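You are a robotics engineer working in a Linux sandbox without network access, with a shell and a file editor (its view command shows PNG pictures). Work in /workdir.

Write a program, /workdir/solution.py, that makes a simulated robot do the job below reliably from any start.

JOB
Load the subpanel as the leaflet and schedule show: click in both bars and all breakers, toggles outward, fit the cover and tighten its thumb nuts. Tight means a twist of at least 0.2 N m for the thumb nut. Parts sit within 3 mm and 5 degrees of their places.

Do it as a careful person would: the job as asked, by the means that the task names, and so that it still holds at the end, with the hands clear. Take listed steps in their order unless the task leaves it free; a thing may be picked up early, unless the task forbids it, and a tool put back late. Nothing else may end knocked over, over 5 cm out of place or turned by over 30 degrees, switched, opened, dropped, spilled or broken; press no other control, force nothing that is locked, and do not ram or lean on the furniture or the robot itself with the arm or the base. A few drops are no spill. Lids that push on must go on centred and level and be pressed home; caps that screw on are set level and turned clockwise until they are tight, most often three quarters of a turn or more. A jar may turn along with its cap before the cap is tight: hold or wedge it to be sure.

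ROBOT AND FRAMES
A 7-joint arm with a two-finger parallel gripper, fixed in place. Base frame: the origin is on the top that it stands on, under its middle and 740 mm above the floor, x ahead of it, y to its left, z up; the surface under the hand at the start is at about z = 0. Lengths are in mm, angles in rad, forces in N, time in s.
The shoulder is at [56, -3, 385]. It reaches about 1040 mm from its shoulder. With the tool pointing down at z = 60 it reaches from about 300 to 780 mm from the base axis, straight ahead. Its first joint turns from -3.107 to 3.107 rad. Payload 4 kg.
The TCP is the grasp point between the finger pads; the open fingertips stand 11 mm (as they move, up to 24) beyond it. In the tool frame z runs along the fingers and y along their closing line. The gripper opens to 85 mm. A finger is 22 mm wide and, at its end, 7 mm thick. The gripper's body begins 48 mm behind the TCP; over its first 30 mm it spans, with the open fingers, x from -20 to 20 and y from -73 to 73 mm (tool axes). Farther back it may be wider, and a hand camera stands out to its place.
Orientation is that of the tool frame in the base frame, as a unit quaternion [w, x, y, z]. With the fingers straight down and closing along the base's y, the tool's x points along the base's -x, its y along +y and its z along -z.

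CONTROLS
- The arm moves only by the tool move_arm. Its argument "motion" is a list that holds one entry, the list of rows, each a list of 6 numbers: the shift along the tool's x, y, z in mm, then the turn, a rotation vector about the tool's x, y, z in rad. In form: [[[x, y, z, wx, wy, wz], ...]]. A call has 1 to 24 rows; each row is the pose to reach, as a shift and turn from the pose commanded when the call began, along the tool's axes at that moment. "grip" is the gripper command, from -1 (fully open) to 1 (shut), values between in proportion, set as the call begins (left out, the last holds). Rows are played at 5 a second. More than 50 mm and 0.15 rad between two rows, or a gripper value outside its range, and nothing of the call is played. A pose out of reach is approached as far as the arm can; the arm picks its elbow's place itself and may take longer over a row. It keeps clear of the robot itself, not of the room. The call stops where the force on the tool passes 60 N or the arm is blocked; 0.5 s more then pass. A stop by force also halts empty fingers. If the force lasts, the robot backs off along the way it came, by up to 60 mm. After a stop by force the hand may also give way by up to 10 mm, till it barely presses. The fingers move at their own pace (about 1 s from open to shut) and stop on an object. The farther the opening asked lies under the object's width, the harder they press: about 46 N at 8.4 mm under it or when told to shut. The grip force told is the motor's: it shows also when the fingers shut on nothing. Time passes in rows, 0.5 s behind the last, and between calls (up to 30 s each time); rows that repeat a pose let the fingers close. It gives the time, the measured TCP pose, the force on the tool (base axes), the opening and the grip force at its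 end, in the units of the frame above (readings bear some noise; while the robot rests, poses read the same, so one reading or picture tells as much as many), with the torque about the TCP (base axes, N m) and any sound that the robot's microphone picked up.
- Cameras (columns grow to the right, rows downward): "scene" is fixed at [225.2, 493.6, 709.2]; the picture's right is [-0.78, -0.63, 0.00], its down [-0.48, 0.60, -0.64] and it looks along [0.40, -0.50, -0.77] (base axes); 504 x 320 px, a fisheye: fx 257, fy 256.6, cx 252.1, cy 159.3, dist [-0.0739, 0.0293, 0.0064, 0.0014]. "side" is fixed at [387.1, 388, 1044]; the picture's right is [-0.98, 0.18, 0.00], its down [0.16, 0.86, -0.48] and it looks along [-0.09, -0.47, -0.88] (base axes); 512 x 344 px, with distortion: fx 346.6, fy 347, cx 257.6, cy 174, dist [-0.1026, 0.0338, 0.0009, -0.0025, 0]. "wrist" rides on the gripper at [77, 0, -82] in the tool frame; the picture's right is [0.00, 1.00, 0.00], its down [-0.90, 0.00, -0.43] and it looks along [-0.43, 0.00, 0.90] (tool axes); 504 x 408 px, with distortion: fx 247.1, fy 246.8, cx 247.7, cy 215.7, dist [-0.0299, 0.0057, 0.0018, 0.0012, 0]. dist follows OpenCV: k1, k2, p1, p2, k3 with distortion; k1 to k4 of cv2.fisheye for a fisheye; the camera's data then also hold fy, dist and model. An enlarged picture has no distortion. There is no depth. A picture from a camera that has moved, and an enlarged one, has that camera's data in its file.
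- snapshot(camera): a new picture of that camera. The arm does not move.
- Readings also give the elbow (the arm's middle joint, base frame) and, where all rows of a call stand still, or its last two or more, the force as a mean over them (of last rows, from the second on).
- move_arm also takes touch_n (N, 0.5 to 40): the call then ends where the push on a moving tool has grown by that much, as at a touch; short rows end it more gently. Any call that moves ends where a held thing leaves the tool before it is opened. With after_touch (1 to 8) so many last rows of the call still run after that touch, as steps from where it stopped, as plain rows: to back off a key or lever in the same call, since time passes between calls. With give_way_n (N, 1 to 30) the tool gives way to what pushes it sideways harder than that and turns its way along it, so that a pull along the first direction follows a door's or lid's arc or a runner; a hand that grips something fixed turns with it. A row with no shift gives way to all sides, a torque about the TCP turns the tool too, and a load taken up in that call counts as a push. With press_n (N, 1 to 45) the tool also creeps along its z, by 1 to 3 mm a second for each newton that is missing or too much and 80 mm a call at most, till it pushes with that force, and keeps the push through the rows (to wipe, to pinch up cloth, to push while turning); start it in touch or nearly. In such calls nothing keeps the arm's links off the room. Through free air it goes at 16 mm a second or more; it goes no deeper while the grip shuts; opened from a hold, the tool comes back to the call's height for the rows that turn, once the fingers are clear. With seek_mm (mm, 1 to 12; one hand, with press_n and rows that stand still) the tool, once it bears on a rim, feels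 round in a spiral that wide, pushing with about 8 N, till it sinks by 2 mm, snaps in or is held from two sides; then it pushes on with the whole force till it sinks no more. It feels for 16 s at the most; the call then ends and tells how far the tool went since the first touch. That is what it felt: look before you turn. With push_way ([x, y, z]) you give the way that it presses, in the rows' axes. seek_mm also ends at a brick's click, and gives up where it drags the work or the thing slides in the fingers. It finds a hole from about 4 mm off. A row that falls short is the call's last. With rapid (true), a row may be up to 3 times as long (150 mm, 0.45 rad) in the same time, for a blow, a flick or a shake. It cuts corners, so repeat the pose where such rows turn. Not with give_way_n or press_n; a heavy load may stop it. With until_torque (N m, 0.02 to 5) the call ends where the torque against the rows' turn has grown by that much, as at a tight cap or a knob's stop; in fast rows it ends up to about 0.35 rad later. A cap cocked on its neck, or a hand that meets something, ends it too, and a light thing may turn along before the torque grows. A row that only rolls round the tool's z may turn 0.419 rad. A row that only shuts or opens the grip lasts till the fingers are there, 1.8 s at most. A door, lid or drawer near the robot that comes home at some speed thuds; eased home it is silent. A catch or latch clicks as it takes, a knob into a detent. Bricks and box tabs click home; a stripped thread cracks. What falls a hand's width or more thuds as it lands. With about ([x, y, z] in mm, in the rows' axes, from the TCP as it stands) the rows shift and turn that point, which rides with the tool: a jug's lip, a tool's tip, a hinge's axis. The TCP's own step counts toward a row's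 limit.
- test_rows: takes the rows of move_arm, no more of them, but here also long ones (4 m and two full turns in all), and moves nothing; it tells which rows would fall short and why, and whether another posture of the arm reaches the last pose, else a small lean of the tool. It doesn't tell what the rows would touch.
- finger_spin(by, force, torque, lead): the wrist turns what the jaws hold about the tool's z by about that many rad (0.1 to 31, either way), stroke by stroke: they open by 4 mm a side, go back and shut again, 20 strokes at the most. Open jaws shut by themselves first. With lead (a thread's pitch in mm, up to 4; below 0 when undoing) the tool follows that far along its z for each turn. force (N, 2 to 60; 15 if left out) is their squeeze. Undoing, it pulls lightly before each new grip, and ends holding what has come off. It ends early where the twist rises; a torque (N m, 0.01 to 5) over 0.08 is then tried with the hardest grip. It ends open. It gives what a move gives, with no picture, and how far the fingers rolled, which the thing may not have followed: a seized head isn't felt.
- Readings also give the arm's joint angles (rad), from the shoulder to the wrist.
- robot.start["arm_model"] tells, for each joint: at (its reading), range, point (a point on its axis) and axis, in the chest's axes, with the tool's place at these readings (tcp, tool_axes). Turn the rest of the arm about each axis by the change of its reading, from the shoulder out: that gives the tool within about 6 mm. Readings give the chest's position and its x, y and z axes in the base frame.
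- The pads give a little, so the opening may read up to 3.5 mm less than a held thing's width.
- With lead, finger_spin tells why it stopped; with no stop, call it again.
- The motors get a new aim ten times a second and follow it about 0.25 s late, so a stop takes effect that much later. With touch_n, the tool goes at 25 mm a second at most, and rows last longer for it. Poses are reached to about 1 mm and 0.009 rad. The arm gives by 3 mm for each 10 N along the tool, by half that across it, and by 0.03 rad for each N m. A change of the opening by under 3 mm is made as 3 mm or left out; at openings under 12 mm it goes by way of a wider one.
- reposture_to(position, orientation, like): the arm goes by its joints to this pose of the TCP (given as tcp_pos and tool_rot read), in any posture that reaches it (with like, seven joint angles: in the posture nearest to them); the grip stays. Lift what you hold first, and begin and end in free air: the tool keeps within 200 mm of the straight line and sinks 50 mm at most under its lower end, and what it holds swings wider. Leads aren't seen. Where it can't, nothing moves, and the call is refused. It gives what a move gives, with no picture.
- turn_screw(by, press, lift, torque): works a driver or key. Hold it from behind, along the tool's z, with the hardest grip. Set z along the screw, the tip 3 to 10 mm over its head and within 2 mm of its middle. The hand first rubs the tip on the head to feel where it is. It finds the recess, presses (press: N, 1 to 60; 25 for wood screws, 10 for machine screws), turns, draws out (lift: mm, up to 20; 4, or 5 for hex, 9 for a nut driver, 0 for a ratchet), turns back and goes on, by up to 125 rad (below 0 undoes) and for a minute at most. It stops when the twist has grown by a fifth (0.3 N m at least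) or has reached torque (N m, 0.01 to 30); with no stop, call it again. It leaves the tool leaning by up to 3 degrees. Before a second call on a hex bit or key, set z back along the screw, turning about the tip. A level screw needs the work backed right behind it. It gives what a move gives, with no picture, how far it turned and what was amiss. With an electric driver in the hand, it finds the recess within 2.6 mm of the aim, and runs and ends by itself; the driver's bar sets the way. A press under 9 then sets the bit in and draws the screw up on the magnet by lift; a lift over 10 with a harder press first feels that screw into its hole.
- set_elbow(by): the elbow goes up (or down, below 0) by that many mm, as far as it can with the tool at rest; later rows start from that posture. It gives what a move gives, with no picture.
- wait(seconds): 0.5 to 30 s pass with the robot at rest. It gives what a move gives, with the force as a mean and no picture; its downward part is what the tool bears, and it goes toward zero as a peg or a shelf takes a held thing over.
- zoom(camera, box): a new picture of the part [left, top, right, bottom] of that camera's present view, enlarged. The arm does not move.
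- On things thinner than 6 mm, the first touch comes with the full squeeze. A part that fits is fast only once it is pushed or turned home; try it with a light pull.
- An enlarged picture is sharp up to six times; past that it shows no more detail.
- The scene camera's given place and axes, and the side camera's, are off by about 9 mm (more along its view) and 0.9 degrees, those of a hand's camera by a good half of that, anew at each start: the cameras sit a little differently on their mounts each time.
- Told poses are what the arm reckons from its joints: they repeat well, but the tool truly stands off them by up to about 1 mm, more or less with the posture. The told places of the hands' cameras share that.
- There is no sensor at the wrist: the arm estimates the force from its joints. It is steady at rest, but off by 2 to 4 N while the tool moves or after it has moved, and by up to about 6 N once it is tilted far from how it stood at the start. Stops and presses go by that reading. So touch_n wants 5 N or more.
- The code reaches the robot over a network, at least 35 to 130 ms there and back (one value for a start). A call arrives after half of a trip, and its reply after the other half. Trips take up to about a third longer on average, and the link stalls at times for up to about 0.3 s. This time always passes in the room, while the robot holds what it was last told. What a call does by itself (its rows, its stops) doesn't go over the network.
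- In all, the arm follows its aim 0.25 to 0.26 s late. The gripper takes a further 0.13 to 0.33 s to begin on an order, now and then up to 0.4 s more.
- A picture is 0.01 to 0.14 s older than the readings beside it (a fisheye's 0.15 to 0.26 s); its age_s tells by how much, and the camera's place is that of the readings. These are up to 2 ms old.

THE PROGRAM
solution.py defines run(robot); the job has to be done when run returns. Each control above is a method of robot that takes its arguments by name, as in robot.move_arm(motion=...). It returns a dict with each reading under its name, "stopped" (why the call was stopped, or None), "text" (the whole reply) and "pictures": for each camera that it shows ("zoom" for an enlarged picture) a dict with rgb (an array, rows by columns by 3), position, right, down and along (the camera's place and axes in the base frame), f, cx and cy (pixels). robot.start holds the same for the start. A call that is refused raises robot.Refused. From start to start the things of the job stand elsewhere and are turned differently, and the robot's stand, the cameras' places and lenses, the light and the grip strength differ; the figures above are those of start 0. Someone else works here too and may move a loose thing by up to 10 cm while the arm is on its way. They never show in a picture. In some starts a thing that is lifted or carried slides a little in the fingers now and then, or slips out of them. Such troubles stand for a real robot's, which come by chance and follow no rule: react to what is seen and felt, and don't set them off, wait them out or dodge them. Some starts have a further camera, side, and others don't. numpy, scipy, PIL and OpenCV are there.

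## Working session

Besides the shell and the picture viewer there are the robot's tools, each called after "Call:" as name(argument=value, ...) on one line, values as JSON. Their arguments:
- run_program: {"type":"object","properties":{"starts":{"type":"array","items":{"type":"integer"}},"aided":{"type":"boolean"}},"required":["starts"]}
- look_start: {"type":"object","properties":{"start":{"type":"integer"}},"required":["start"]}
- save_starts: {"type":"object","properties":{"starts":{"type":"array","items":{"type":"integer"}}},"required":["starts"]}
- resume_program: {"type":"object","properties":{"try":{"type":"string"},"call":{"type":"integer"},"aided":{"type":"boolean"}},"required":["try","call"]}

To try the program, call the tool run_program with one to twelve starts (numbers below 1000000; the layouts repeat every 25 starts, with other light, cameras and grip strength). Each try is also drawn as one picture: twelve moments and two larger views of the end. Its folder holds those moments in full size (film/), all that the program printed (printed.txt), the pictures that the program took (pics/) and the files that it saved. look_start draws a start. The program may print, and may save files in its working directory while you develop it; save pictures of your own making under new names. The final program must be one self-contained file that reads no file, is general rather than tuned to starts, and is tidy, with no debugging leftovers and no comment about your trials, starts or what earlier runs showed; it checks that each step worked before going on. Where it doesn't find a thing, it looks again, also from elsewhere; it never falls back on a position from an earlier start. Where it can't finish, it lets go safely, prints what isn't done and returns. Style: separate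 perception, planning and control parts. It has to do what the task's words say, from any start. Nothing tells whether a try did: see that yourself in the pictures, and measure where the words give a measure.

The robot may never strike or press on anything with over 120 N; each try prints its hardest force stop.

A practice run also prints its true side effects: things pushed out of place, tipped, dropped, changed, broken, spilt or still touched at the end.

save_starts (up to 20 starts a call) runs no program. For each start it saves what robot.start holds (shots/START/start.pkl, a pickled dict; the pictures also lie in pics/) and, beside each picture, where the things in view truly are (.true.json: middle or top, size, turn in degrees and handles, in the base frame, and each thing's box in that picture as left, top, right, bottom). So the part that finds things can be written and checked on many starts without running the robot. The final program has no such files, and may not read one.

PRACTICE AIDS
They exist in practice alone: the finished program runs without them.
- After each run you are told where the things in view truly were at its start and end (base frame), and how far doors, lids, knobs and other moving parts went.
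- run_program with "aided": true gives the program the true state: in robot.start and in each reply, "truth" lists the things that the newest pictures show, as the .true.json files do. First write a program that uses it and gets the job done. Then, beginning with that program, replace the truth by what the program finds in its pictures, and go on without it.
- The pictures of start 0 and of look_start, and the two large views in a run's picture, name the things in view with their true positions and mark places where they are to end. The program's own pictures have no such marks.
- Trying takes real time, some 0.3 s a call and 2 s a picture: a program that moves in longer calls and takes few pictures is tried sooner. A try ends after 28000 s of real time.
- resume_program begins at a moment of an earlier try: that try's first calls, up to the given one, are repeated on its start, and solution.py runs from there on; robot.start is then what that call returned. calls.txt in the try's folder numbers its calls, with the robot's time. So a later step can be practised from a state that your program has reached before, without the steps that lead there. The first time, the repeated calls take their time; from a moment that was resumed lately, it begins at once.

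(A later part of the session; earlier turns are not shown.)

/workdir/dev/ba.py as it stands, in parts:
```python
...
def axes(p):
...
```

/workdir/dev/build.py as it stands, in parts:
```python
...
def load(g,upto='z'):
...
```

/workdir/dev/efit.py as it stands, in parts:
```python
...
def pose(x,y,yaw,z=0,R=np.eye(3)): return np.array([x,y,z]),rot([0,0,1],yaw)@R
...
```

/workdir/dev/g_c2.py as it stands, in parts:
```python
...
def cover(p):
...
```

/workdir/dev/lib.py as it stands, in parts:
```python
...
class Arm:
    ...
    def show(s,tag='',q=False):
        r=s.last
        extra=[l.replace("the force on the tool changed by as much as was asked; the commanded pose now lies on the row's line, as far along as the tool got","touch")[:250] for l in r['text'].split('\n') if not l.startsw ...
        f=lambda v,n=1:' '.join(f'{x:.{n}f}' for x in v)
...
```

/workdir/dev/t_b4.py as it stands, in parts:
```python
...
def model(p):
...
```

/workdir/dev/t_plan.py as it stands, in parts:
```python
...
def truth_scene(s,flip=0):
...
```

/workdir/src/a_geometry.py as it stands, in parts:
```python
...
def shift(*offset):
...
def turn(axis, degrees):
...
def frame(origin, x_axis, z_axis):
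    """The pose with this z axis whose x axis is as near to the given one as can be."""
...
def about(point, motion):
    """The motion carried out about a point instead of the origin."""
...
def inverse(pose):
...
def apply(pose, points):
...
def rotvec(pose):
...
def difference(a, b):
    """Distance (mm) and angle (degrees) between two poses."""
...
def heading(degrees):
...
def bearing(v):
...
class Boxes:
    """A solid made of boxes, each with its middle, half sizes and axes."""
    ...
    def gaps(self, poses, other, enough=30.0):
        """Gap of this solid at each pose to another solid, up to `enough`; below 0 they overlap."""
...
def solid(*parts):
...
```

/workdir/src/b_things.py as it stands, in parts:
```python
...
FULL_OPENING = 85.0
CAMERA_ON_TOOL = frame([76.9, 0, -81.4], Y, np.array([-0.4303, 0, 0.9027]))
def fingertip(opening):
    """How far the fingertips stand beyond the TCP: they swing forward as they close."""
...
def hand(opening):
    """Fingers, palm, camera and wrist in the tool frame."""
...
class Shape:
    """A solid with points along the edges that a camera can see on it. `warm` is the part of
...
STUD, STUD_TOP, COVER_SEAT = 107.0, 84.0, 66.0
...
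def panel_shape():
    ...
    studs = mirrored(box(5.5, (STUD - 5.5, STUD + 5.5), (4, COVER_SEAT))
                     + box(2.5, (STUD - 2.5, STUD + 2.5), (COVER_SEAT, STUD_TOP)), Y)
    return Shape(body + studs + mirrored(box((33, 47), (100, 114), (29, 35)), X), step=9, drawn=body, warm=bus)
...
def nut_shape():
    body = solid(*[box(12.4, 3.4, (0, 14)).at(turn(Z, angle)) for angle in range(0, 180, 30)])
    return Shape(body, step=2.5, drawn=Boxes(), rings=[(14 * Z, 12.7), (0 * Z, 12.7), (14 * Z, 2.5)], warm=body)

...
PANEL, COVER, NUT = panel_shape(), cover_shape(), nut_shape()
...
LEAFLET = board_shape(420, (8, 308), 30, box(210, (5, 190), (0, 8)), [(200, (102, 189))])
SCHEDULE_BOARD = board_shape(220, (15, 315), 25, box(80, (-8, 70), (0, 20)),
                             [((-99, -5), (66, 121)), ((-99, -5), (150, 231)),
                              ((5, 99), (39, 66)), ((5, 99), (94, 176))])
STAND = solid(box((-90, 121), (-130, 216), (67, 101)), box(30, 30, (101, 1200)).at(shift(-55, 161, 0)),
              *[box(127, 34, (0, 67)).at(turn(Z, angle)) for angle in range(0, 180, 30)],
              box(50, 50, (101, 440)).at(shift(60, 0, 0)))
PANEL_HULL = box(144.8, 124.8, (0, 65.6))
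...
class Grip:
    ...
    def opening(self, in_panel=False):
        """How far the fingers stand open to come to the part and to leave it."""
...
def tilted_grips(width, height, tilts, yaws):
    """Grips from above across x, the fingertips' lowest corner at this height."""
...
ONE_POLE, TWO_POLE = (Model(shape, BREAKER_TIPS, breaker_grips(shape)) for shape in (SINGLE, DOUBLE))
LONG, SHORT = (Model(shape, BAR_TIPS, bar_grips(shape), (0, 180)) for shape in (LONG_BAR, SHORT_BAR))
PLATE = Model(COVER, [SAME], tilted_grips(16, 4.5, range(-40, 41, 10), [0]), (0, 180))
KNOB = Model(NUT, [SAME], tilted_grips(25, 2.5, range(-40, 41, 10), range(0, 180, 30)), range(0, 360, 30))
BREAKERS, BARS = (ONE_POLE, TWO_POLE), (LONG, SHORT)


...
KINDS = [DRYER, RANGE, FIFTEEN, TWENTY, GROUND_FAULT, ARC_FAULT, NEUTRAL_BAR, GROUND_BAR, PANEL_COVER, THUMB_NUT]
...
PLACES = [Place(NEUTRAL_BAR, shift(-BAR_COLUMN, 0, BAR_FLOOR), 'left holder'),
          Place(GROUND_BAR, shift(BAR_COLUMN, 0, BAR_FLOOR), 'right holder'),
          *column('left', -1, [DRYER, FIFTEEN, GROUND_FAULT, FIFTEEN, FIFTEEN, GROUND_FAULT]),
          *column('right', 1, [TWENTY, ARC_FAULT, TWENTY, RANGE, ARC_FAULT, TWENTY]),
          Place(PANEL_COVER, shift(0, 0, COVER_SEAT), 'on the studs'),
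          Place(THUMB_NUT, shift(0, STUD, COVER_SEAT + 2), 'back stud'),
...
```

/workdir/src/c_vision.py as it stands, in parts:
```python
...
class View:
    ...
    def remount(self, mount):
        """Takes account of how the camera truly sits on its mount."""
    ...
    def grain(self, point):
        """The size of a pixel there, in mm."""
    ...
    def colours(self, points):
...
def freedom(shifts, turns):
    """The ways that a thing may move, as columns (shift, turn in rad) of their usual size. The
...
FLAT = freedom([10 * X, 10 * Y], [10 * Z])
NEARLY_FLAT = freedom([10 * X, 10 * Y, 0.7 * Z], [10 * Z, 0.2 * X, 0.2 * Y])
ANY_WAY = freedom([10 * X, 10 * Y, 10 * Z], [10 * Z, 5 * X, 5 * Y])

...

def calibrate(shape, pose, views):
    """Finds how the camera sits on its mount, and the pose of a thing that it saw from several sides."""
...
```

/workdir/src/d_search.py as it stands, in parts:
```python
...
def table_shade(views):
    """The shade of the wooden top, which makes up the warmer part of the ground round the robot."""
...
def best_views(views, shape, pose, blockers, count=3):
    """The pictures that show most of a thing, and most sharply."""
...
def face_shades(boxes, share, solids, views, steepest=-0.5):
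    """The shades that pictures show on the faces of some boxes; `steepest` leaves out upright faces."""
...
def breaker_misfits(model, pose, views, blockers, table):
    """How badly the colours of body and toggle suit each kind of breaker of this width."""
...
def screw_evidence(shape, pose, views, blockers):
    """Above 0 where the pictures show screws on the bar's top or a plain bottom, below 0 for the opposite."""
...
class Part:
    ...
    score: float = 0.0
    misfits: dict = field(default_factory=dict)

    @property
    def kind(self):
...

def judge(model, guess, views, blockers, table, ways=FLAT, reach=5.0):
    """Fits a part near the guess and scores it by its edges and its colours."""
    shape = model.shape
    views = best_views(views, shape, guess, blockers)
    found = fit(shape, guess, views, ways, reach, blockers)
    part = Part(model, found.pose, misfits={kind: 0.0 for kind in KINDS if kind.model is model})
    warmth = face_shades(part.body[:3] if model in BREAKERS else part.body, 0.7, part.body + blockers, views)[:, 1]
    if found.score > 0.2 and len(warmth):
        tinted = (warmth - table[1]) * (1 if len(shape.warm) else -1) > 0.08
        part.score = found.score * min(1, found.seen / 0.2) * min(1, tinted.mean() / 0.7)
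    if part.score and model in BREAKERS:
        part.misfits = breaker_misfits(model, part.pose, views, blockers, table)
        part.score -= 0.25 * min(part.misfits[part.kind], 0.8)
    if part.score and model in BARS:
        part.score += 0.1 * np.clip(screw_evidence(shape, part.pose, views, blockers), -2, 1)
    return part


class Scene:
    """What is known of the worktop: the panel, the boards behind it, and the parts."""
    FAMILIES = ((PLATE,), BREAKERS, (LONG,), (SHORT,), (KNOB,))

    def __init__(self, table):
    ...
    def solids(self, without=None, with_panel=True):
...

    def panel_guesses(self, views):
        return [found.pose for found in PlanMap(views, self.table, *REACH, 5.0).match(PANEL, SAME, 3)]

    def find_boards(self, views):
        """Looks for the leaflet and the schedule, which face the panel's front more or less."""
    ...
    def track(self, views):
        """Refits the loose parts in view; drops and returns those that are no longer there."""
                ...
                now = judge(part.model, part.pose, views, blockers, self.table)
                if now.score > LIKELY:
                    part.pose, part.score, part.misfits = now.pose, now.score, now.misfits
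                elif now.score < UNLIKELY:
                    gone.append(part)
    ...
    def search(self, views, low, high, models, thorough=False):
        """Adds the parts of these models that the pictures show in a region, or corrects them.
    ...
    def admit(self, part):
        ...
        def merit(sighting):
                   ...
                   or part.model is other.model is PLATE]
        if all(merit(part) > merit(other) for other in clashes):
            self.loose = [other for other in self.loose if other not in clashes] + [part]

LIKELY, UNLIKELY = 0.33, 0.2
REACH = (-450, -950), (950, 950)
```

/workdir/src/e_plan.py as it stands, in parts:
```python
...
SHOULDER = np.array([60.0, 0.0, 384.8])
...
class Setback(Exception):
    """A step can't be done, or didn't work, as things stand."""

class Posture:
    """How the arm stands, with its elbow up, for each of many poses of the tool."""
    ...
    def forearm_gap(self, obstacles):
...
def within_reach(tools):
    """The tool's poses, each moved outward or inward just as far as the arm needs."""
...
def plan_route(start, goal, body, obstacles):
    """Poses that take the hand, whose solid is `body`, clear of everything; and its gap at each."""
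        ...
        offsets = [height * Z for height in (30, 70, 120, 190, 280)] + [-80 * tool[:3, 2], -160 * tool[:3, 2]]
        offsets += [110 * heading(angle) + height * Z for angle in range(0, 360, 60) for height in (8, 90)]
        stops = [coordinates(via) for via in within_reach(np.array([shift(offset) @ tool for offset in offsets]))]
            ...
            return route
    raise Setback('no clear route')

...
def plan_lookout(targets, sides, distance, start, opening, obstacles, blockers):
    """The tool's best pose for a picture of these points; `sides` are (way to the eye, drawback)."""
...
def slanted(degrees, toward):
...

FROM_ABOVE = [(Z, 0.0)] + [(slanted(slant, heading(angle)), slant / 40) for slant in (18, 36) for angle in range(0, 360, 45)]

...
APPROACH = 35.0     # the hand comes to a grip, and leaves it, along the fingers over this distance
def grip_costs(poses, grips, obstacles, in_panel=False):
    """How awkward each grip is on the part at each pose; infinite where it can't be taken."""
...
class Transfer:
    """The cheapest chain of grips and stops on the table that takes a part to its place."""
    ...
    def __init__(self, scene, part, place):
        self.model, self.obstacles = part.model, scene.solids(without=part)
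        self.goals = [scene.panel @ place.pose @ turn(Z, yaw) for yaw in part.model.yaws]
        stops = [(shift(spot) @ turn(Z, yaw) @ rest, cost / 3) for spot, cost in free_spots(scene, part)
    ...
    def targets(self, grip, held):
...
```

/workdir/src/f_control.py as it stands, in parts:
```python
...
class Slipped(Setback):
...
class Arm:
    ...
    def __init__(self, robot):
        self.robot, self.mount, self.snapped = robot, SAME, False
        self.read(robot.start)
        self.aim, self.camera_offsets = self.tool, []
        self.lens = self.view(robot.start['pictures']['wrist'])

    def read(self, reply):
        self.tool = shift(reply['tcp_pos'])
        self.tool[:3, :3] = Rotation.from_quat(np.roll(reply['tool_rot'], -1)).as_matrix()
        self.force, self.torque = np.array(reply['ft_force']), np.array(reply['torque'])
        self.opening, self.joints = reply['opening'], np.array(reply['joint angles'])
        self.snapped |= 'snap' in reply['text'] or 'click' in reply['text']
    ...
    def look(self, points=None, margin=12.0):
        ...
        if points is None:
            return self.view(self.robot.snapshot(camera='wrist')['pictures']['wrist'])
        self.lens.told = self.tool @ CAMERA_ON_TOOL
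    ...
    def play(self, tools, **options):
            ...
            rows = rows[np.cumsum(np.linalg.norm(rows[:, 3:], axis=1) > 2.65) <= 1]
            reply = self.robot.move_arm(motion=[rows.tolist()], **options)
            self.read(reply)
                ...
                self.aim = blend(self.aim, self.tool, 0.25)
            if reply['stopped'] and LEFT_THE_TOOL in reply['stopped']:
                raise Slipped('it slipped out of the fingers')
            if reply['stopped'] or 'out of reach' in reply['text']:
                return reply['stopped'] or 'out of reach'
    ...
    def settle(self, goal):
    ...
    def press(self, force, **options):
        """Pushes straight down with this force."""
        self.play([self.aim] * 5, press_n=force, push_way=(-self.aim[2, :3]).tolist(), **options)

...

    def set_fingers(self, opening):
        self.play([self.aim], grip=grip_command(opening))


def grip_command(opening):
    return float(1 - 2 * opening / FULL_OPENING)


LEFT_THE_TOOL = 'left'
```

View /workdir/tmp/m.png

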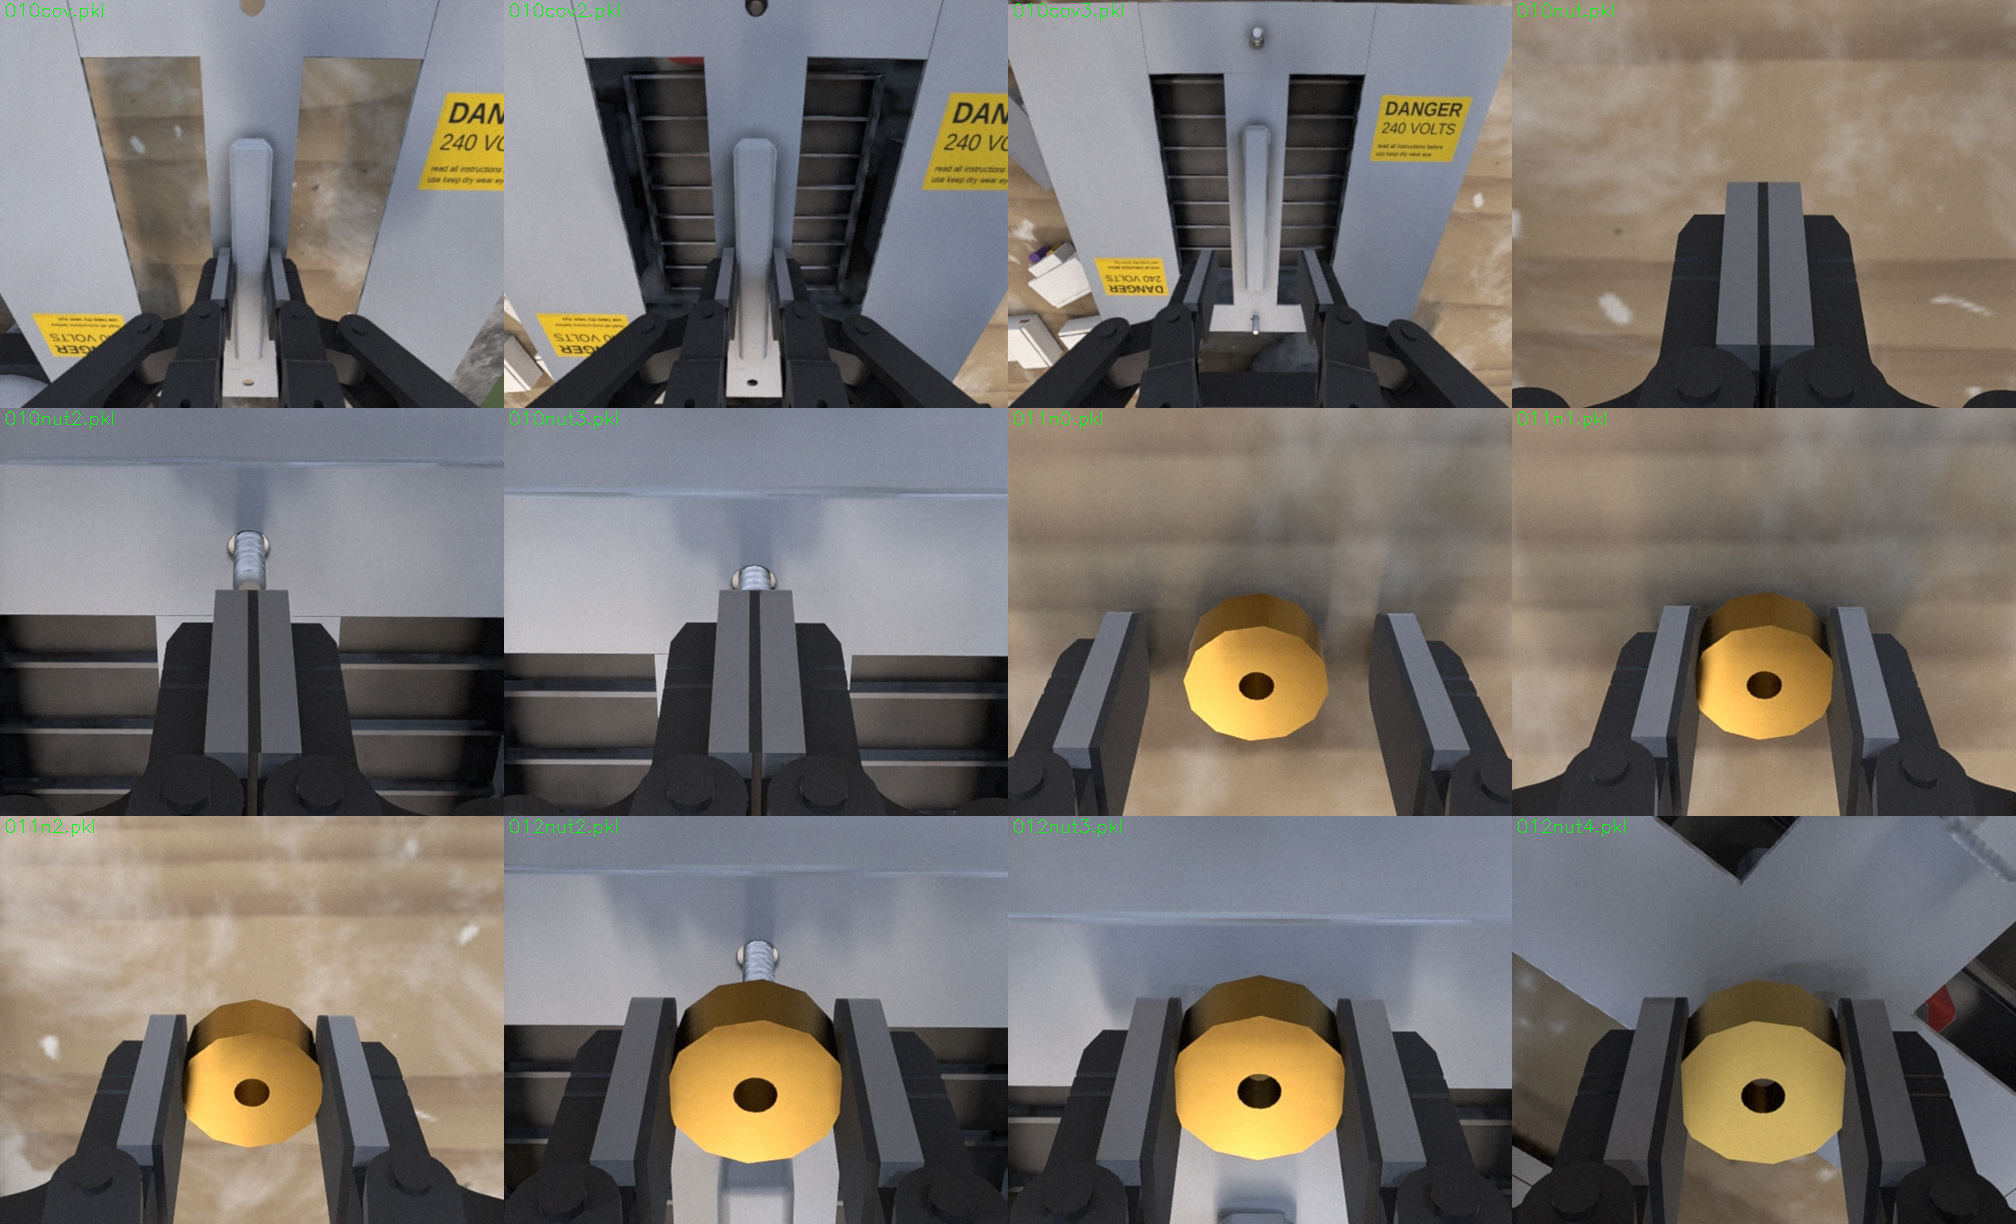

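```bash
cd /workdir; python - <<'E'
s=open('src/b_things.py').read()
s=s.replace("(14 * Z, 2.5)]","(14 * Z, 3.2)]")
s=s.replace("box(2.5, (STUD - 2.5, STUD + 2.5), (COVER_SEAT, STUD_TOP))","box(3, (STUD - 3, STUD + 3), (COVER_SEAT, STUD_TOP))")
s+='''
# What shows of the loaded panel through the cover.
LOADED = Shape(solid(*(place.kind.model.shape.body.at(place.pose) for place in PLACES if place.kind.model in BREAKERS)),
               step=5, bevel=0.35, rings=[(np.array([0, side * STUD, STUD_TOP]), 3.0) for side in (-1, 1)])
'''
open('src/b_things.py','w').write(s)

s=open('src/d_search.py').read()
s=s.replace("""    misfits: dict = field(default_factory=dict)

""","""    misfits: dict = field(default_factory=dict)     # how badly it suits each kind
    grain: float = np.inf                           # mm per pixel in the sharpest picture of it
    screws: float = 0.0                             # how clearly a bar's screws were seen

""")
old=s[s.index("def judge("):s.index("class Scene:")]
new='''def judge(model, guess, views, blockers, table, ways=FLAT, reach=5.0):
    """Fits a part near the guess and scores it by its edges and its colours."""
    shape = model.shape
    views = best_views(views, shape, guess, blockers)
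    found = fit(shape, guess, views, ways, reach, blockers)
    part = Part(model, found.pose, misfits={kind: 0.0 for kind in KINDS if kind.model is model})
    warmth = face_shades(part.body[:3] if model in BREAKERS else part.body, 0.7, part.body + blockers, views)[:, 1]
    if found.score > 0.2 and len(warmth):
        tinted = (warmth - table[1]) * (1 if len(shape.warm) else -1) > 0.08
        part.score = found.score * min(1, found.seen / 0.2) * min(1, tinted.mean() / 0.7)
        part.grain = min(view.grain(part.middle) for view in views)
    if part.score and model in BREAKERS:
        part.misfits = breaker_misfits(model, part.pose, views, blockers, table)
        part.score -= 0.25 * min(part.misfits[part.kind], 0.8)
    if part.score and model in BARS:
        part.screws = screw_evidence(shape, part.pose, views, blockers)
        if part.screws < 0:
            part.pose, part.screws = part.pose @ about(8.5 * Z, turn(Y, 180)), -part.screws
    return part


'''
s=s.replace(old,new)
s=s.replace("""                if now.score > LIKELY:
                    part.pose, part.score, part.misfits = now.pose, now.score, now.misfits
                elif""","""                if now.score > LIKELY and now.grain < 1.5 * part.grain:
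                    vars(part).update(vars(now))
                elif""")
s=s.replace("if all(merit(part) > merit(other) for other in clashes):","if all(merit(part) > merit(other) and part.grain < 1.5 * other.grain for other in clashes):")
open('src/d_search.py','w').write(s)

s=open('src/e_plan.py').read()
s=s.replace("for height in (8, 90)]","for height in (20, 90)]")
s+='''

def longest_stroke(nut, grip, obstacles):
    """The yaw of the grip on the nut from which it can be turned farthest clockwise, and how far."""
    yaws = np.arange(360, -360, -10)
    tools = np.array([nut @ turn(Z, yaw) @ grip.pose for yaw in yaws])
    posture, best, run = Posture(tools), (0, 0), 0
    free = posture.reachable & (hand(grip.opening()).gaps(tools, obstacles) > 1.5) & (posture.forearm_gap(obstacles) > 15)
    for k in range(1, len(yaws)):
        run = run + 10 if free[k - 1] and free[k] and abs(posture.wring[k] - posture.wring[k - 1]) < 0.7 else 0
        best = max(best, (run, yaws[k] + run))
    return best[::-1]


def plan_strokes(nut, obstacles):
    """The grip at which each stroke on a nut begins, and the stroke's length in degrees."""
    options = [(grip, *longest_stroke(nut, grip, obstacles)) for grip in tilted_grips(25, 3.5, range(0, 41, 5), [0])]
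    grip, yaw, length = max(options, key=lambda option: min(option[2], 290) / (1 + 2 * option[0].drawback))
    if length < 30:
        raise Setback('there is no room to turn the nut')
    return Grip(turn(Z, yaw) @ grip.pose, grip.width), min(length, 290)
'''
open('src/e_plan.py','w').write(s)

s=open('src/f_control.py').read()
s=s.replace("""        self.robot, self.mount, self.snapped = robot, SAME, False
""","""        self.robot, self.mount = robot, SAME
        self.held, self.snapped = None, False       # the grip on the part in hand; whether a snap was heard
""")
s=s.replace("""            if reply['stopped'] and LEFT_THE_TOOL in reply['stopped']:
                raise Slipped('it slipped out of the fingers')
""","""            if self.held and reply['stopped'] and not options:
                self.read(self.robot.wait(seconds=0.5))
            if self.held and self.opening < self.held.width - 6:
                raise Slipped('it slipped out of the fingers')
""")
s=s.replace("""    def set_fingers(self, opening):
        self.play([self.aim], grip=grip_command(opening))


def grip_command(opening):
    return float(1 - 2 * opening / FULL_OPENING)


LEFT_THE_TOOL = 'left'
""","""    def set_fingers(self, opening):
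        self.held = None
        if abs(opening - self.opening) > 2:
            self.play([self.aim], grip=float(1 - 2 * opening / FULL_OPENING))

    def back_off(self, distance=APPROACH):
        self.slide(self.aim @ shift(-distance * Z))
""")
open('src/f_control.py','w').write(s)
E
cat > src/g_job.py <<'E'


# ======================================================================================
# Control: looking round
# ======================================================================================

def looking_down(eye, up):
    """The tool's pose with the camera at `eye`, looking straight down, the picture's top this way."""
    return frame(eye, np.cross(-Z, up), -Z) @ inverse(CAMERA_ON_TOOL)


class Scout:
    """Takes the hand clear of everything from pose to pose, and the camera to what must be seen."""
    TALL = STAND + box(2000, 2000, (0, 330))        # nothing on the worktop is higher
    BEHIND = box(670, (180, 540), (0, 320))         # where the boards stand, in the panel's frame

    def __init__(self, arm):
        self.arm, self.scene, self.part = arm, None, None       # `part` is the one in hand

    def obstacles(self):
        unseen = Boxes() if len(self.scene.boards) == 2 else self.BEHIND.at(self.scene.panel)
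        return self.scene.solids(without=self.part) + unseen

    def route(self, goal, obstacles=None):
        body = hand(int(round(self.arm.opening)))
        if self.arm.held:
            body += self.part.model.shape.body.at(inverse(self.arm.held.pose))
        return plan_route(self.arm.tool, goal, body, self.obstacles() if obstacles is None else obstacles)

    def go(self, goal, obstacles=None):
        self.arm.follow(self.route(goal, obstacles))

    def go_to_see(self, points, distance, sides=FROM_ABOVE, without=None):
        self.go(plan_lookout(points, sides, distance, self.arm.tool, int(round(self.arm.opening)),
                             self.obstacles(), self.scene.solids(without=without)))

    def survey(self):
        """Finds the panel, the boards and the parts."""
        self.arm.slide(shift(max(0, 395 - self.arm.tool[2, 3]) * Z) @ self.arm.tool, 45)
        views = []
        for distance in (450, 540, 380):
            for angle in np.arange(-105, 106, 35) * (-1 if self.arm.tool[1, 3] > 0 else 1):
                self.go(looking_down(SHOULDER * X + distance * heading(angle) + 500 * Z, heading(angle)), self.TALL)
                views.append(self.arm.look())
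            self.scene = Scene(table_shade(views))
            if any(self.measure_panel(guess, views) for guess in self.scene.panel_guesses(views)[:2]):
                break
        else:
            raise Setback('the panel is not to be seen')
        self.scene.find_boards(views)
        views += self.tour()
        self.scene.find_boards(views)
        self.scene.search(views, *self.scene.region(), MODELS)

    def measure_panel(self, guess, views):
        """Looks at the panel from four sides, which also tells how the camera sits on its mount."""
        middle, outward = guess[:3, 3], bearing(guess[:3, 3] - SHOULDER)
        tools = [looking_down(middle - 50 * heading(outward + roll) + out * heading(outward) + 380 * Z,
                              heading(outward + roll)) for roll, out in ((-150, -60), (-80, 20), (80, 20), (150, -60))]
        tools, close = within_reach(np.array(tools)), []
        self.go(within_reach(shift(125 * Z) @ tools)[0], self.TALL)
        for tool in tools:
            self.go(tool, STAND + box(2000, 2000, (0, 150)))
            close.append(self.arm.look(PANEL_HULL.at(guess).corners()))
        self.arm.slide(within_reach(shift(125 * Z) @ tools)[-1], 45)
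        mount, found = max((calibrate(PANEL, guess @ turn(Z, yaw), close) for yaw in (0, 180)),
                           key=lambda result: result[1].score)
        if found.score < 0.4:
            return False
        self.scene.panel, self.arm.mount = found.pose, mount
        for view in views:
            view.remount(mount)
        return True

    def tour(self, sides=FROM_ABOVE):
        """Pictures of the whole worktop."""
        spots = [(-200, -170), (-460, -170), (-450, 170), (-170, 200), (170, 200), (430, 170), (430, -170), (200, -170)]
        spots = apply(self.scene.panel, np.pad(spots, ((0, 0), (0, 1))))
        views = []
        for spot in spots[::-1 if np.argmin(np.linalg.norm(spots - self.arm.tool[:3, 3], axis=1)) > 3 else 1]:
            try:
                self.go_to_see(spot + 90 * CUBE * (X + Y) + 10 * Z, 340, sides)
                views.append(self.arm.look())
            except Setback:
                continue
        return views

    def inspect(self, part):
        """Looks closely at a part and round it; returns what lies there now, if anything."""
        corners, middle = part.body.corners(), part.middle
        self.go_to_see(corners, 380 if part.model is PLATE else 260, without=part)
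        views = [self.arm.look(), self.arm.look(corners, 25)]
        now = self.update(views, middle)
        if now and now.model in BARS:
            for side in (1, -1):
                if now.screws < 0.8:
                    self.go_to_see(now.body.corners(), 240, facing(side * now.pose[:3, 2]), without=now)
                    views.append(self.arm.look(now.body.corners()))
                    self.scene.track(views[1:])
        return now

    def update(self, views, spot, reach=130):
        self.scene.track(views)
        self.scene.search(views, spot - reach, spot + reach, MODELS[1:], thorough=True)
        near = [part for part in self.scene.loose if np.linalg.norm((part.middle - spot)[:2]) < 30]
        return max(near, key=lambda part: part.score, default=None)

    def find(self, kind):
        """A loose part of this kind that a close look has just borne out."""
        for attempt in range(3):
            passed = []
            while candidates := [part for part in self.scene.candidates(kind)
                                 if all(np.linalg.norm(part.middle - spot) > 20 for spot in passed)]:
                part = min(candidates, key=lambda each: 6 * each.misfits.get(kind, 1) + self.effort(each))
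                passed.append(part.middle)
                part = self.inspect(part)
                if part and part.kind is kind and part.grain < SHARP:
                    return part
            views = self.tour([(slanted(25, heading(120 * attempt)), 0.0)] + [(way, 1 + cost) for way, cost in FROM_ABOVE])
            self.scene.track(views)
            self.scene.search(views, *self.scene.region(), MODELS, thorough=attempt > 0)
        raise Missing(f'no {kind.name} is to be seen')

    def effort(self, part):
        return min(grip_costs(part.pose, part.model.grips, self.scene.solids(without=part)).min(), 5) - 2 * part.score


# ======================================================================================
# Control: the job
# ======================================================================================

def in_hand(tool):
    """The ways that a part may shift between the pads."""
    x, y, z = tool[:3, :3].T
    return freedom([10 * x, 10 * z, 0.8 * y], [10 * y, 0.8 * x, 0.8 * z])


class Job(Scout):
    ATTEMPTS = 8
    ABOVE = {ONE_POLE: 76, TWO_POLE: 76, LONG: 45, SHORT: 45, PLATE: 32, KNOB: 42}     # hovering over the place
    NUDGES = [(0, 0), (0, -0.8), (0, 0.8), (0.8, 0), (-0.8, 0), (1.3, -1.3), (-1.3, -1.3), (1.3, 1.3), (-1.3, 1.3)]

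    def fill(self, place):
        """Brings a part of the right kind to its place and makes it fast, with several attempts."""
        for _ in range(self.ATTEMPTS):
            try:
                return self.bring(self.find(place.kind), place)
            except Missing:
                raise
            except Setback as setback:
                print(f'{place.kind.name}, {place.where}: {setback}; trying again')
                self.recover(setback)
        raise Setback(f'the {place.kind.name} would not go to its place')

    def bring(self, part, place):
        for _ in range(5):
            transfer = Transfer(self.scene, part, place)
            target, is_place = self.carry(transfer, self.pick_up(part, transfer))
            if is_place:
                return self.install(place, target)
            self.set_down(target)
        raise Setback('it could not be turned the right way')

    def first_route(self, options, goal_of):
        """Takes the hand to the first of the options that it can get to, and returns that one."""
        for option in options[:8]:
            try:
                route = self.route(goal_of(option))
            except Setback:
                continue
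            self.arm.follow(route)
            return option
        raise Setback('the hand cannot get there')

    def pick_up(self, part, transfer):
        arm, grips = self.arm, [grip for grip, _ in transfer.grips(part.pose)]
        if not grips:
            raise Setback('there is no room for the fingers')
        arm.set_fingers(grips[0].opening())
        grip = self.first_route(grips, lambda each: part.pose @ each.pose @ shift(-APPROACH * Z))
        arm.set_fingers(grip.opening())
        view = arm.look(part.body.corners())
        found = fit(part.model.shape, part.pose, [view], NEARLY_FLAT, 5, self.scene.solids(without=part))
        if found.score < 0.3:
            raise Setback('it is no longer where it was')
        part.pose = found.pose
        tool = part.pose @ grip.pose
        arm.slide(tool @ shift(-APPROACH * Z))
        if arm.slide(tool, 5.0, touch_n=12) and difference(tool, arm.tool)[0] > 2:
            arm.back_off()
            raise Setback('the fingers met something')
        arm.settle(tool)
        arm.set_fingers(0)
        if not -4 < arm.opening - grip.width < 3:
            arm.set_fingers(grip.opening())
            arm.back_off()
            raise Setback('the fingers did not close on it as they should')
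        self.part, arm.held = part, Grip(grip.pose, grip.width)
        arm.slide(shift(20 * Z) @ arm.aim, 10)
        return grip

    def carry(self, transfer, grip):
        """Takes the part to hover over its next stop; returns that, and whether it is the part's place."""
        for _ in range(3):
            held = self.arm.held.pose
            target, is_place = self.first_route(
                transfer.targets(grip, self.arm.held),
                lambda option: shift((self.ABOVE[self.part.model] if option[1] else 25) * Z) @ option[0] @ held)
            self.view = self.check_hold(target)
            distance, angle = difference(held, self.arm.held.pose)
            if distance < 3 and angle < 4:
                return target, is_place
        raise Setback('it keeps shifting in the fingers')

    def check_hold(self, target):
        """Measures how the part lies in the fingers, in a picture that also shows where it is to go."""
        arm, part, shape = self.arm, self.part, self.part.model.shape
        part.pose = arm.tool @ inverse(arm.held.pose)
        view = arm.look(np.vstack([part.body.corners(), apply(target, shape.body.corners())]), 45)
        blockers, ways = self.scene.solids(without=part), in_hand(view.tool)
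        found = fit(shape, view.tool @ inverse(arm.held.pose), [view], ways, 4, blockers)
        if found.score < 0.45:
            guesses = [view.tool @ about(fingertip(arm.held.width) * Z - 8 * Z, turn(Y, angle)) @ inverse(arm.held.pose)
                       for angle in range(-60, 61, 12)]
            found = max([found] + [fit(shape, guess, [view], ways, 10, blockers) for guess in guesses],
                        key=lambda each: each.score * min(1, each.seen / 0.2))
        if found.score < 0.3:
            raise Setback('it cannot be made out in the fingers')
        part.pose, arm.held.pose = found.pose, inverse(found.pose) @ view.tool
        return view

    def set_down(self, target):
        arm, part = self.arm, self.part
        tool = target @ arm.held.pose
        arm.slide(shift(7 * Z) @ tool)
        if arm.touch(shift(-0.7 * Z) @ tool, 10) > 4:
            arm.slide(shift(25 * Z) @ tool)
            raise Setback('something lies where it was to be set down')
        part.pose = target
        self.let_go()

    def let_go(self, in_panel=False):
        self.arm.ease()
        self.arm.set_fingers(self.arm.held.opening(in_panel))
        self.part = None
        self.arm.back_off()

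    def install(self, place, target):
        arm, part = self.arm, self.part
        reference = LOADED if part.model in (PLATE, KNOB) else PANEL
        hiding = [each.body for each in [part] + self.scene.fitted if reference is PANEL or each.model not in BREAKERS]
        panel = fit(reference, self.scene.panel, [self.view], ALMOST_FIXED, 2.5, solid(*hiding)).pose
        target = panel @ inverse(self.scene.panel) @ target
        if part.model is PLATE:
            self.seat_cover(target)
        elif part.model is KNOB:
            self.screw_on(target)
        else:
            self.click_in(target, panel)
        part.pose = self.scene.panel @ inverse(panel) @ target
        self.scene.loose.remove(part)
        self.scene.fitted.append(part)
        self.let_go(in_panel=True)

    def lower(self, target, clear, home, axes):
        """Lowers the part from `clear` mm above its place, a little aside each time, and yields
        whenever it has come within `home` mm of it."""
        arm, seat = self.arm, target @ self.arm.held.pose
        for nudge in self.NUDGES:
            aside = axes[:3, :2] @ nudge
            arm.settle(shift(aside + clear * Z) @ seat)
            arm.touch(shift(aside - 2 * Z) @ seat)
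            if arm.tool[2, 3] - seat[2, 3] < home:
                yield seat
            arm.ease()
        arm.slide(shift(self.ABOVE[self.part.model] * Z) @ seat)
        raise Setback('it does not go in')

    def click_in(self, target, panel):
        arm = self.arm
        arm.snapped = False
        seat = shift(-1.5 * panel[:3, 1] * (self.part.model in BREAKERS)) @ target @ arm.held.pose
        arm.slide(shift(self.ABOVE[self.part.model] * Z) @ seat)
        if arm.slide(shift(9 * Z) @ seat, 5.0, touch_n=10):
            arm.slide(shift(self.ABOVE[self.part.model] * Z) @ seat)
            raise Setback('something is in its way')
        for _ in self.lower(target, 7, 3, panel):
            for force in (32, 45):
                if not arm.snapped:
                    arm.press(force)
            if arm.snapped:
                return

    def seat_cover(self, target):
        for _ in self.lower(target, 22, 2, target):
            return self.arm.press(12)

    def screw_on(self, target):
        arm = self.arm
        seat = next(self.lower(target, 19, 10, target))
        nut = frame((arm.tool @ inverse(arm.held.pose))[:3, 3], X, Z)
        height = arm.tool[2, 3] - seat[2, 3]
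        grip, length = plan_strokes(nut, self.obstacles())
        part = self.part
        self.let_go()
        for stroke in range(int(9 * 360 / length)):
            start = shift(-min(height, stroke * length / 360) * Z) @ nut
            if stroke:
                arm.play(self.stroke(start, grip, length, 0))
            else:
                self.go(start @ grip.pose @ shift(-APPROACH * Z))
            arm.settle(start @ grip.pose)
            arm.set_fingers(0)
            self.part, arm.held = part, grip
            if self.twist(start, grip, length):
                return
            arm.set_fingers(grip.opening())
        raise Setback('the nut does not get tight')

    @staticmethod
    def stroke(nut, grip, start, end):
        angles = np.linspace(start, end, int(abs(end - start) / 7.5) + 2)
        return [nut @ shift(-angle / 360 * Z) @ turn(Z, -angle) @ grip.pose for angle in angles[1:]]

    def twist(self, nut, grip, length):
        """One clockwise stroke; tells whether the nut is tight."""
        arm, angle = self.arm, 0
        while angle < length - 3 and arm.play(self.stroke(nut, grip, angle, length), until_torque=0.3):
            angle = max(angle, -bearing((inverse(nut) @ arm.tool @ inverse(grip.pose))[:3, 0] @ turn(Z, -10)[:3, :3].T) % 360 - 10)
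            twists = []
            for _ in range(5):
                arm.play(self.stroke(nut, grip, angle, angle + 2.5) * 3)
                angle += 2.5
                twists.append(arm.torque[2] + np.cross(arm.tool[:3, 3] - nut[:3, 3], arm.force)[2])
                if sum(twist > 0.32 for twist in twists) >= 2:
                    return True
        return False

    def recover(self, setback):
        arm, part = self.arm, self.part
        if isinstance(setback, Slipped):
            spot = arm.tool[:3, 3] * (X + Y)
            arm.set_fingers(FULL_OPENING)
            self.scene.loose.remove(part)
            self.part = None
            self.go_to_see(spot + 60 * CUBE * (X + Y) + 10 * Z, 330)
            self.update([arm.look()], spot, 250)
        elif arm.held:
            transfer = Transfer(self.scene, part, None)
            self.set_down(self.carry(transfer, arm.held)[0])

    def stand_clear(self):
        self.go(within_reach(np.array([looking_down(self.scene.panel[:3, 3] + 480 * Z, self.scene.panel[:3, 3] - SHOULDER)]))[0])


def run(robot):
    job, todo = Job(Arm(robot)), list(PLACES)
    try:
        job.survey()
        while todo:
            job.fill(todo[0])
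            todo.pop(0)
    except Setback as setback:
        print(f'Stopped: {setback}. Not done:', '; '.join(f'{place.kind.name} ({place.where})' for place in todo))
    job.stand_clear()
E
python - <<'E'
s=open('/workdir/src/c_vision.py').read()
s=s.replace("ANY_WAY =","ALMOST_FIXED = freedom([1.5 * X, 1.5 * Y, 1.0 * Z], [0.3 * Z, 0.15 * X, 0.15 * Y])\nANY_WAY =")
open('/workdir/src/c_vision.py','w').write(s)
s=open('/workdir/src/b_things.py').read()
s=s.replace("BREAKERS, BARS = (ONE_POLE, TWO_POLE), (LONG, SHORT)","BREAKERS, BARS = (ONE_POLE, TWO_POLE), (LONG, SHORT)\nMODELS = (PLATE, *BREAKERS, *BARS, KNOB)")
open('/workdir/src/b_things.py','w').write(s)
s=open('/workdir/src/d_search.py').read()
s=s.replace("""    def panel_guesses(self""","""    def region(self):
        corners = box(630, (-400, 440), 0).at(self.panel).corners()
        return np.maximum(corners.min(0)[:2], REACH[0]), np.minimum(corners.max(0)[:2], REACH[1])

    def candidates(self, kind):
        \"\"\"The loose parts that are of this kind, or may be for all that was seen of them.\"\"\"
        family = next(family for family in self.FAMILIES if kind.model in family)
        return [part for part in self.loose if part.kind is kind or part.grain > SHARP and part.model in family]

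    def panel_guesses(self""")
s=s.replace("LIKELY, UNLIKELY = 0.33, 0.2","LIKELY, UNLIKELY = 0.33, 0.2    # scores\nSHARP = 1.0                     # mm per pixel")
open('/workdir/src/d_search.py','w').write(s)
s=open('/workdir/src/e_plan.py').read()
s=s.replace("""class Posture:""","""class Missing(Setback):
    \"\"\"A part is nowhere to be seen.\"\"\"


class Posture:""")
s=s.replace("""FROM_ABOVE = [""","""def facing(normal):
    \"\"\"Sides from which to look at a face.\"\"\"
    return [(slanted(slant, heading(bearing(normal) + aside)), abs(slant - 50) / 40 + abs(aside) / 40)
            for slant in (30, 40, 50, 60) for aside in (-40, -20, 0, 20, 40)] if abs(normal[2]) < 0.5 else FROM_ABOVE


FROM_ABOVE = [""")
s=s.replace("self.goals = [scene.panel @ place.pose @ turn(Z, yaw) for yaw in part.model.yaws]","self.goals = [scene.panel @ place.pose @ turn(Z, yaw) for yaw in part.model.yaws]")
open('/workdir/src/e_plan.py','w').write(s)
E
cat > dev/tail.py <<'E'
# ---------------- development harness ----------------
import sys, time, pickle, os, traceback, glob
np.set_printoptions(precision=2, suppress=True, linewidth=220)
exec(open('/workdir/dev/harness.py').read())
E
cat > dev/harness.py <<'E'
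CFG = {}
exec(open('/workdir/dev/cfg.py').read())
_run = run
DEV = dict(calls=0, t=0.0, pic=0, depth=0)
def s6(T): return np.r_[T[:3, 3], np.degrees(rotvec(T))].round(1)
def log(*a): LOG.write(f"{DEV['calls']:4d} {DEV['t']:6.0f} " + ' '.join(str(x) for x in a) + '\n')
class Spy:
    def __init__(s, robot): s._r = robot; s.start = robot.start; s.Refused = robot.Refused
    def __getattr__(s, name):
        f = getattr(s._r, name)
        def call(**kw):
            try: r = f(**kw)
            except s.Refused as e: log('REFUSED', name, e); raise
            DEV['calls'] += 1; DEV['t'] = r.get('time', DEV['t'])
            if 'truth' in r: DEV['truth'] = r['truth']
            if 'tcp_pos' in r and name not in ('snapshot', 'zoom'):
                extra = [l[:170] for l in r['text'].split('\n') if not l.startswith(('time', 'tcp_pos', 'tool_rot', 'ft_force', 'torque', 'opening', 'finger_force', 'joint', 'elbow', 'chest', 'mean f'))]
                extra = [l.replace("the force on the tool changed by as much as was asked; the commanded pose now lies on the row's line, as far along as the tool got", 'touch') for l in extra]
                o = {k: (np.round(v, 2) if k != 'push_way' else '') for k, v in kw.items() if k != 'motion'}
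                log('   .', name if name != 'move_arm' else len(kw['motion'][0]), *[f'{k}={v}' for k, v in o.items()], 'p', np.array(r['tcp_pos']), 'F', np.array(r['ft_force']), 'Tz', r['torque'][2], 'op', r['opening'], 'q', np.array(r['joint angles']).round(1), *extra)
            return r
        return call
def pack(p): return dict(model=MODELS.index(p.model), pose=p.pose, score=p.score, misfits={KINDS.index(k): v for k, v in p.misfits.items()}, grain=p.grain, screws=p.screws)
def unpack(d): return Part(MODELS[d['model']], d['pose'], d['score'], {KINDS[k]: v for k, v in d['misfits'].items()}, d['grain'], d['screws'])
def dump_scene(sc):
    return sc and dict(table=sc.table, panel=sc.panel, boards={(0 if k is LEAFLET else 1): v for k, v in sc.boards.items()}, loose=[pack(p) for p in sc.loose], fitted=[pack(p) for p in sc.fitted])
def load_scene(d):
    sc = Scene(d['table']); sc.panel = d['panel']; sc.boards = {(LEAFLET, SCHEDULE_BOARD)[k]: v for k, v in d['boards'].items()}
    sc.loose = [unpack(p) for p in d['loose']]; sc.fitted = [unpack(p) for p in d['fitted']]; return sc
def desc(p, sc=None):
    if p is None: return 'None'
    up = 'xyz'[abs(p.pose[2, :3]).argmax()]; up = ('+' if p.pose[2, 'xyz'.index(up)] > 0 else '-') + up
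    m = sorted(p.misfits.values())
    return f"<{p.kind.name[:9]} {p.middle.round().astype(int)} {up} s={p.score:.2f} g={p.grain:.1f}" + (f" mis={m[0]:.2f}/{m[1]:.2f}" if len(m) > 1 else f" scr={p.screws:.1f}" if p.model in BARS else '') + '>'
def wrap(cls, name, before=None, after=None):
    f = getattr(cls, name)
    def g(self, *a, **k):
        if before: log(name, before(self, *a, **k))
        t = time.process_time(); r = f(self, *a, **k)
        if after: log(name, '->', after(self, r, *a, **k), f'cpu={time.process_time() - t:.1f}')
        return r
    setattr(cls, name, g)
def install_spies():
    global fit
    view0 = Arm.view
    def view(self, picture):
        v = view0(self, picture); n = DEV['calls']; v.n = n
        d = {k: x for k, x in picture.items() if k != 'rgb'}; job = DEV.get('job')
        d.update(jpg=cv2.imencode('.jpg', picture['rgb'][:, :, ::-1], [cv2.IMWRITE_JPEG_QUALITY, 96, cv2.IMWRITE_JPEG_SAMPLING_FACTOR, cv2.IMWRITE_JPEG_SAMPLING_FACTOR_444])[1], told=v.told, opening=self.opening, mount=self.mount, truth=DEV.get('truth'),
                 held=self.held and (self.held.pose, self.held.width), scene=job and dump_scene(job.scene), part=job and job.part and pack(job.part), step=DEV.get('step'))
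        pickle.dump(d, open(f'v{n:04d}.pkl', 'wb')); log('   pic', 'zoom' if 'dist' not in picture else 'wide'); return v
    Arm.view = view
    fit0 = fit
    def fit(shape, pose, views, ways, reach, blockers=Boxes()):
        r = fit0(shape, pose, views, ways, reach, blockers); who = sys._getframe(1).f_code.co_name
        if who not in ('judge', 'calibrate', 'find_boards', '<listcomp>', '<genexpr>'): log('   fit', who, f's={r.score:.2f} seen={r.seen:.2f}', s6(inverse(pose) @ r.pose))
        return r
    def save(self, place):
        k = PLACES.index(place); DEV['step'] = k
        pickle.dump(dict(scene=dump_scene(self.scene), mount=self.arm.mount, offs=self.arm.camera_offsets, lens=self.arm.lens_picture, calls=DEV['calls']), open(f'state{k:02d}.pkl', 'wb'))
        if k >= CFG.get('stop', 99): raise Missing('dev stop')
        return f'===== {k} {place.kind.name} {place.where}'
    wrap(Job, 'fill', save)
    wrap(Scout, 'survey', None, lambda s, r: f'{len(s.scene.boards)} boards\n' + '\n'.join(desc(p) for p in s.scene.loose))
    wrap(Scout, 'measure_panel', None, lambda s, r, *a: (r, s6(s.arm.mount), r and s6(s.scene.panel)))
    wrap(Scout, 'inspect', lambda s, p: desc(p), lambda s, r, p: desc(r))
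    wrap(Scout, 'tour', lambda s, *a: '')
    wrap(Scene, 'track', None, lambda s, r, v: 'gone ' + ' '.join(desc(p) for p in r))
    wrap(Scene, 'search', None, lambda s, r, *a, **k: len(s.loose))
    tilt = lambda T: round(np.degrees(np.arccos(-T[2, 2])))
    wrap(Job, 'pick_up', lambda s, p, *a: desc(p), lambda s, r, *a: f'w={r.width:.0f} tilt={tilt(s.arm.tool)}')
    wrap(Job, 'carry', None, lambda s, r, *a: f'place={r[1]} tilt={tilt(s.arm.tool)}')
    for n in ('set_down', 'install', 'recover'): wrap(Job, n, lambda s, *a: '')
    wrap(Job, 'let_go', lambda s, *a, **k: f'snapped={s.arm.snapped}')
    err0 = Setback.__init__
    def err(self, *a):
        if a and a[0] != 'no clear route': log('SETBACK', *a)
        else: log('   noroute')
        err0(self, *a)
    Setback.__init__ = err
def run(robot):
    global LOG
    LOG = open('log.txt', 'w', buffering=1); install_spies(); t0 = time.time()
    init0 = Job.__init__
    def init(self, arm): init0(self, arm); DEV['job'] = self; arm.lens_picture = robot.start['pictures']['wrist']
    Job.__init__ = init
    if 'resume' in CFG:
        folder, k = CFG['resume']; st = pickle.load(open(f'/workdir/runs/{folder}/state{k:02d}.pkl', 'rb')); DEV['calls'] = st['calls']
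        robot.start['pictures'] = {'wrist': st['lens']}
        def survey(self): self.scene = load_scene(st['scene']); self.arm.mount = st['mount']; self.arm.camera_offsets = st['offs']
        Scout.survey = survey
        fill0 = Job.fill; Job.fill = lambda self, place: fill0(self, place) if PLACES.index(place) >= k else None
    if 'skip' in CFG:
        fill1 = Job.fill; Job.fill = lambda self, place: fill1(self, place) if PLACES.index(place) not in CFG['skip'] else None
    try: _run(Spy(robot))
    except Exception: log(traceback.format_exc()); print('CRASH', traceback.format_exc()[-500:])
    print(f"step {DEV.get('step')} t={DEV['t']:.0f} real={time.time() - t0:.0f}")
E
echo "CFG=dict(stop=4)" > dev/cfg.py; python dev/build.py dev/tail.py
cat > dev/t_route.py <<'E'
from t_plan import *
for s in range(0,25,2):
    sc=truth_scene(s); tool=looking_down(np.array([510,0,500.]),X); out=[]; 
    for p in sc.loose:
        t0=time.time()
        try:
            goal=plan_lookout(p.body.corners(),FROM_ABOVE,260,tool,85,sc.solids(),sc.solids(p)); r=plan_route(tool,goal,hand(85),sc.solids()); tool=goal; a=len(r)
            c=grip_costs(p.pose,p.model.grips,sc.solids(p))[0]; g=p.model.grips[c.argmin()]
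            if np.isinf(c.min()): out.append('nogrip'); continue
            goal=p.pose@g.pose@shift(-35*Z); r=plan_route(tool,goal,hand(g.opening()),sc.solids()); tool=goal; out.append(f'{a}{len(r)}:{time.time()-t0:.1f}')
        except Setback as e: out.append(str(e))
    print(s,*out)
E
python dev/t_route.py
```

```text
1817 lines
0 11:0.1 11:0.1 21:0.1 21:0.2 11:0.1 11:0.1 11:0.1 21:0.1 11:0.1 21:0.1 11:0.1 11:0.1 11:0.1 no clear route 11:0.1
2 11:0.1 21:0.1 12:0.1 41:0.3 11:0.1 11:0.1 11:0.1 11:0.1 11:0.1 11:0.1 12:0.1 11:0.1 11:0.1 11:0.1 11:0.1
4 11:0.1 11:0.1 11:0.1 31:0.3 11:0.1 12:0.1 11:0.1 11:0.1 nogrip 11:0.1 11:0.1 11:0.1 nogrip 11:0.1 11:0.1
6 11:0.1 12:0.1 11:0.1 21:0.2 11:0.1 11:0.1 21:0.1 11:0.1 21:0.1 11:0.1 11:0.1 11:0.1 11:0.1 11:0.1 11:0.1
8 11:0.1 12:0.1 11:0.1 21:0.1 11:0.1 11:0.1 11:0.1 11:0.1 22:0.1 21:0.1 11:0.1 11:0.1 11:0.1 11:0.1 21:0.1
10 11:0.1 11:0.1 21:0.1 21:0.1 11:0.1 nogrip 11:0.1 11:0.1 nogrip 11:0.1 11:0.1 11:0.1 11:0.1 11:0.1 11:0.1
12 11:0.1 11:0.1 11:0.1 21:0.6 11:0.1 11:0.1 11:0.1 11:0.1 11:0.1 11:0.1 11:0.1 11:0.1 11:0.1 11:0.1 12:0.1
14 11:0.1 nogrip 11:0.1 31:0.9 11:0.1 11:0.1 11:0.1 11:0.1 11:0.1 11:0.1 11:0.1 21:0.1 11:0.1 11:0.1 21:0.1
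16 11:0.1 12:0.1 31:0.1 no clear route no clear route 31:0.4 11:0.1 11:0.1 21:0.1 11:0.1 11:0.1 12:0.1 11:0.1 12:0.1 11:0.1
18 11:0.1 11:0.1 21:0.1 no clear route 31:0.4 11:0.1 21:0.1 11:0.1 11:0.1 11:0.1 21:0.1 11:0.1 11:0.1 21:0.1 11:0.1
20 11:0.1 11:0.1 11:0.1 21:0.1 11:0.1 21:0.1 21:0.1 11:0.1 21:0.1 21:0.1 11:0.1 11:0.1 21:0.1 11:0.1 11:0.1
22 11:0.1 11:0.1 11:0.1 31:0.3 11:0.1 11:0.1 21:0.1 11:0.1 11:0.1 11:0.1 11:0.1 11:0.1 11:0.1 11:0.1 11:0.1
24 11:0.1 11:0.1 11:0.1 31:0.3 11:0.1 11:0.1 11:0.1 11:0.1 11:0.1 11:0.1 11:0.1 11:0.1 12:0.1 11:0.1 nogrip
```

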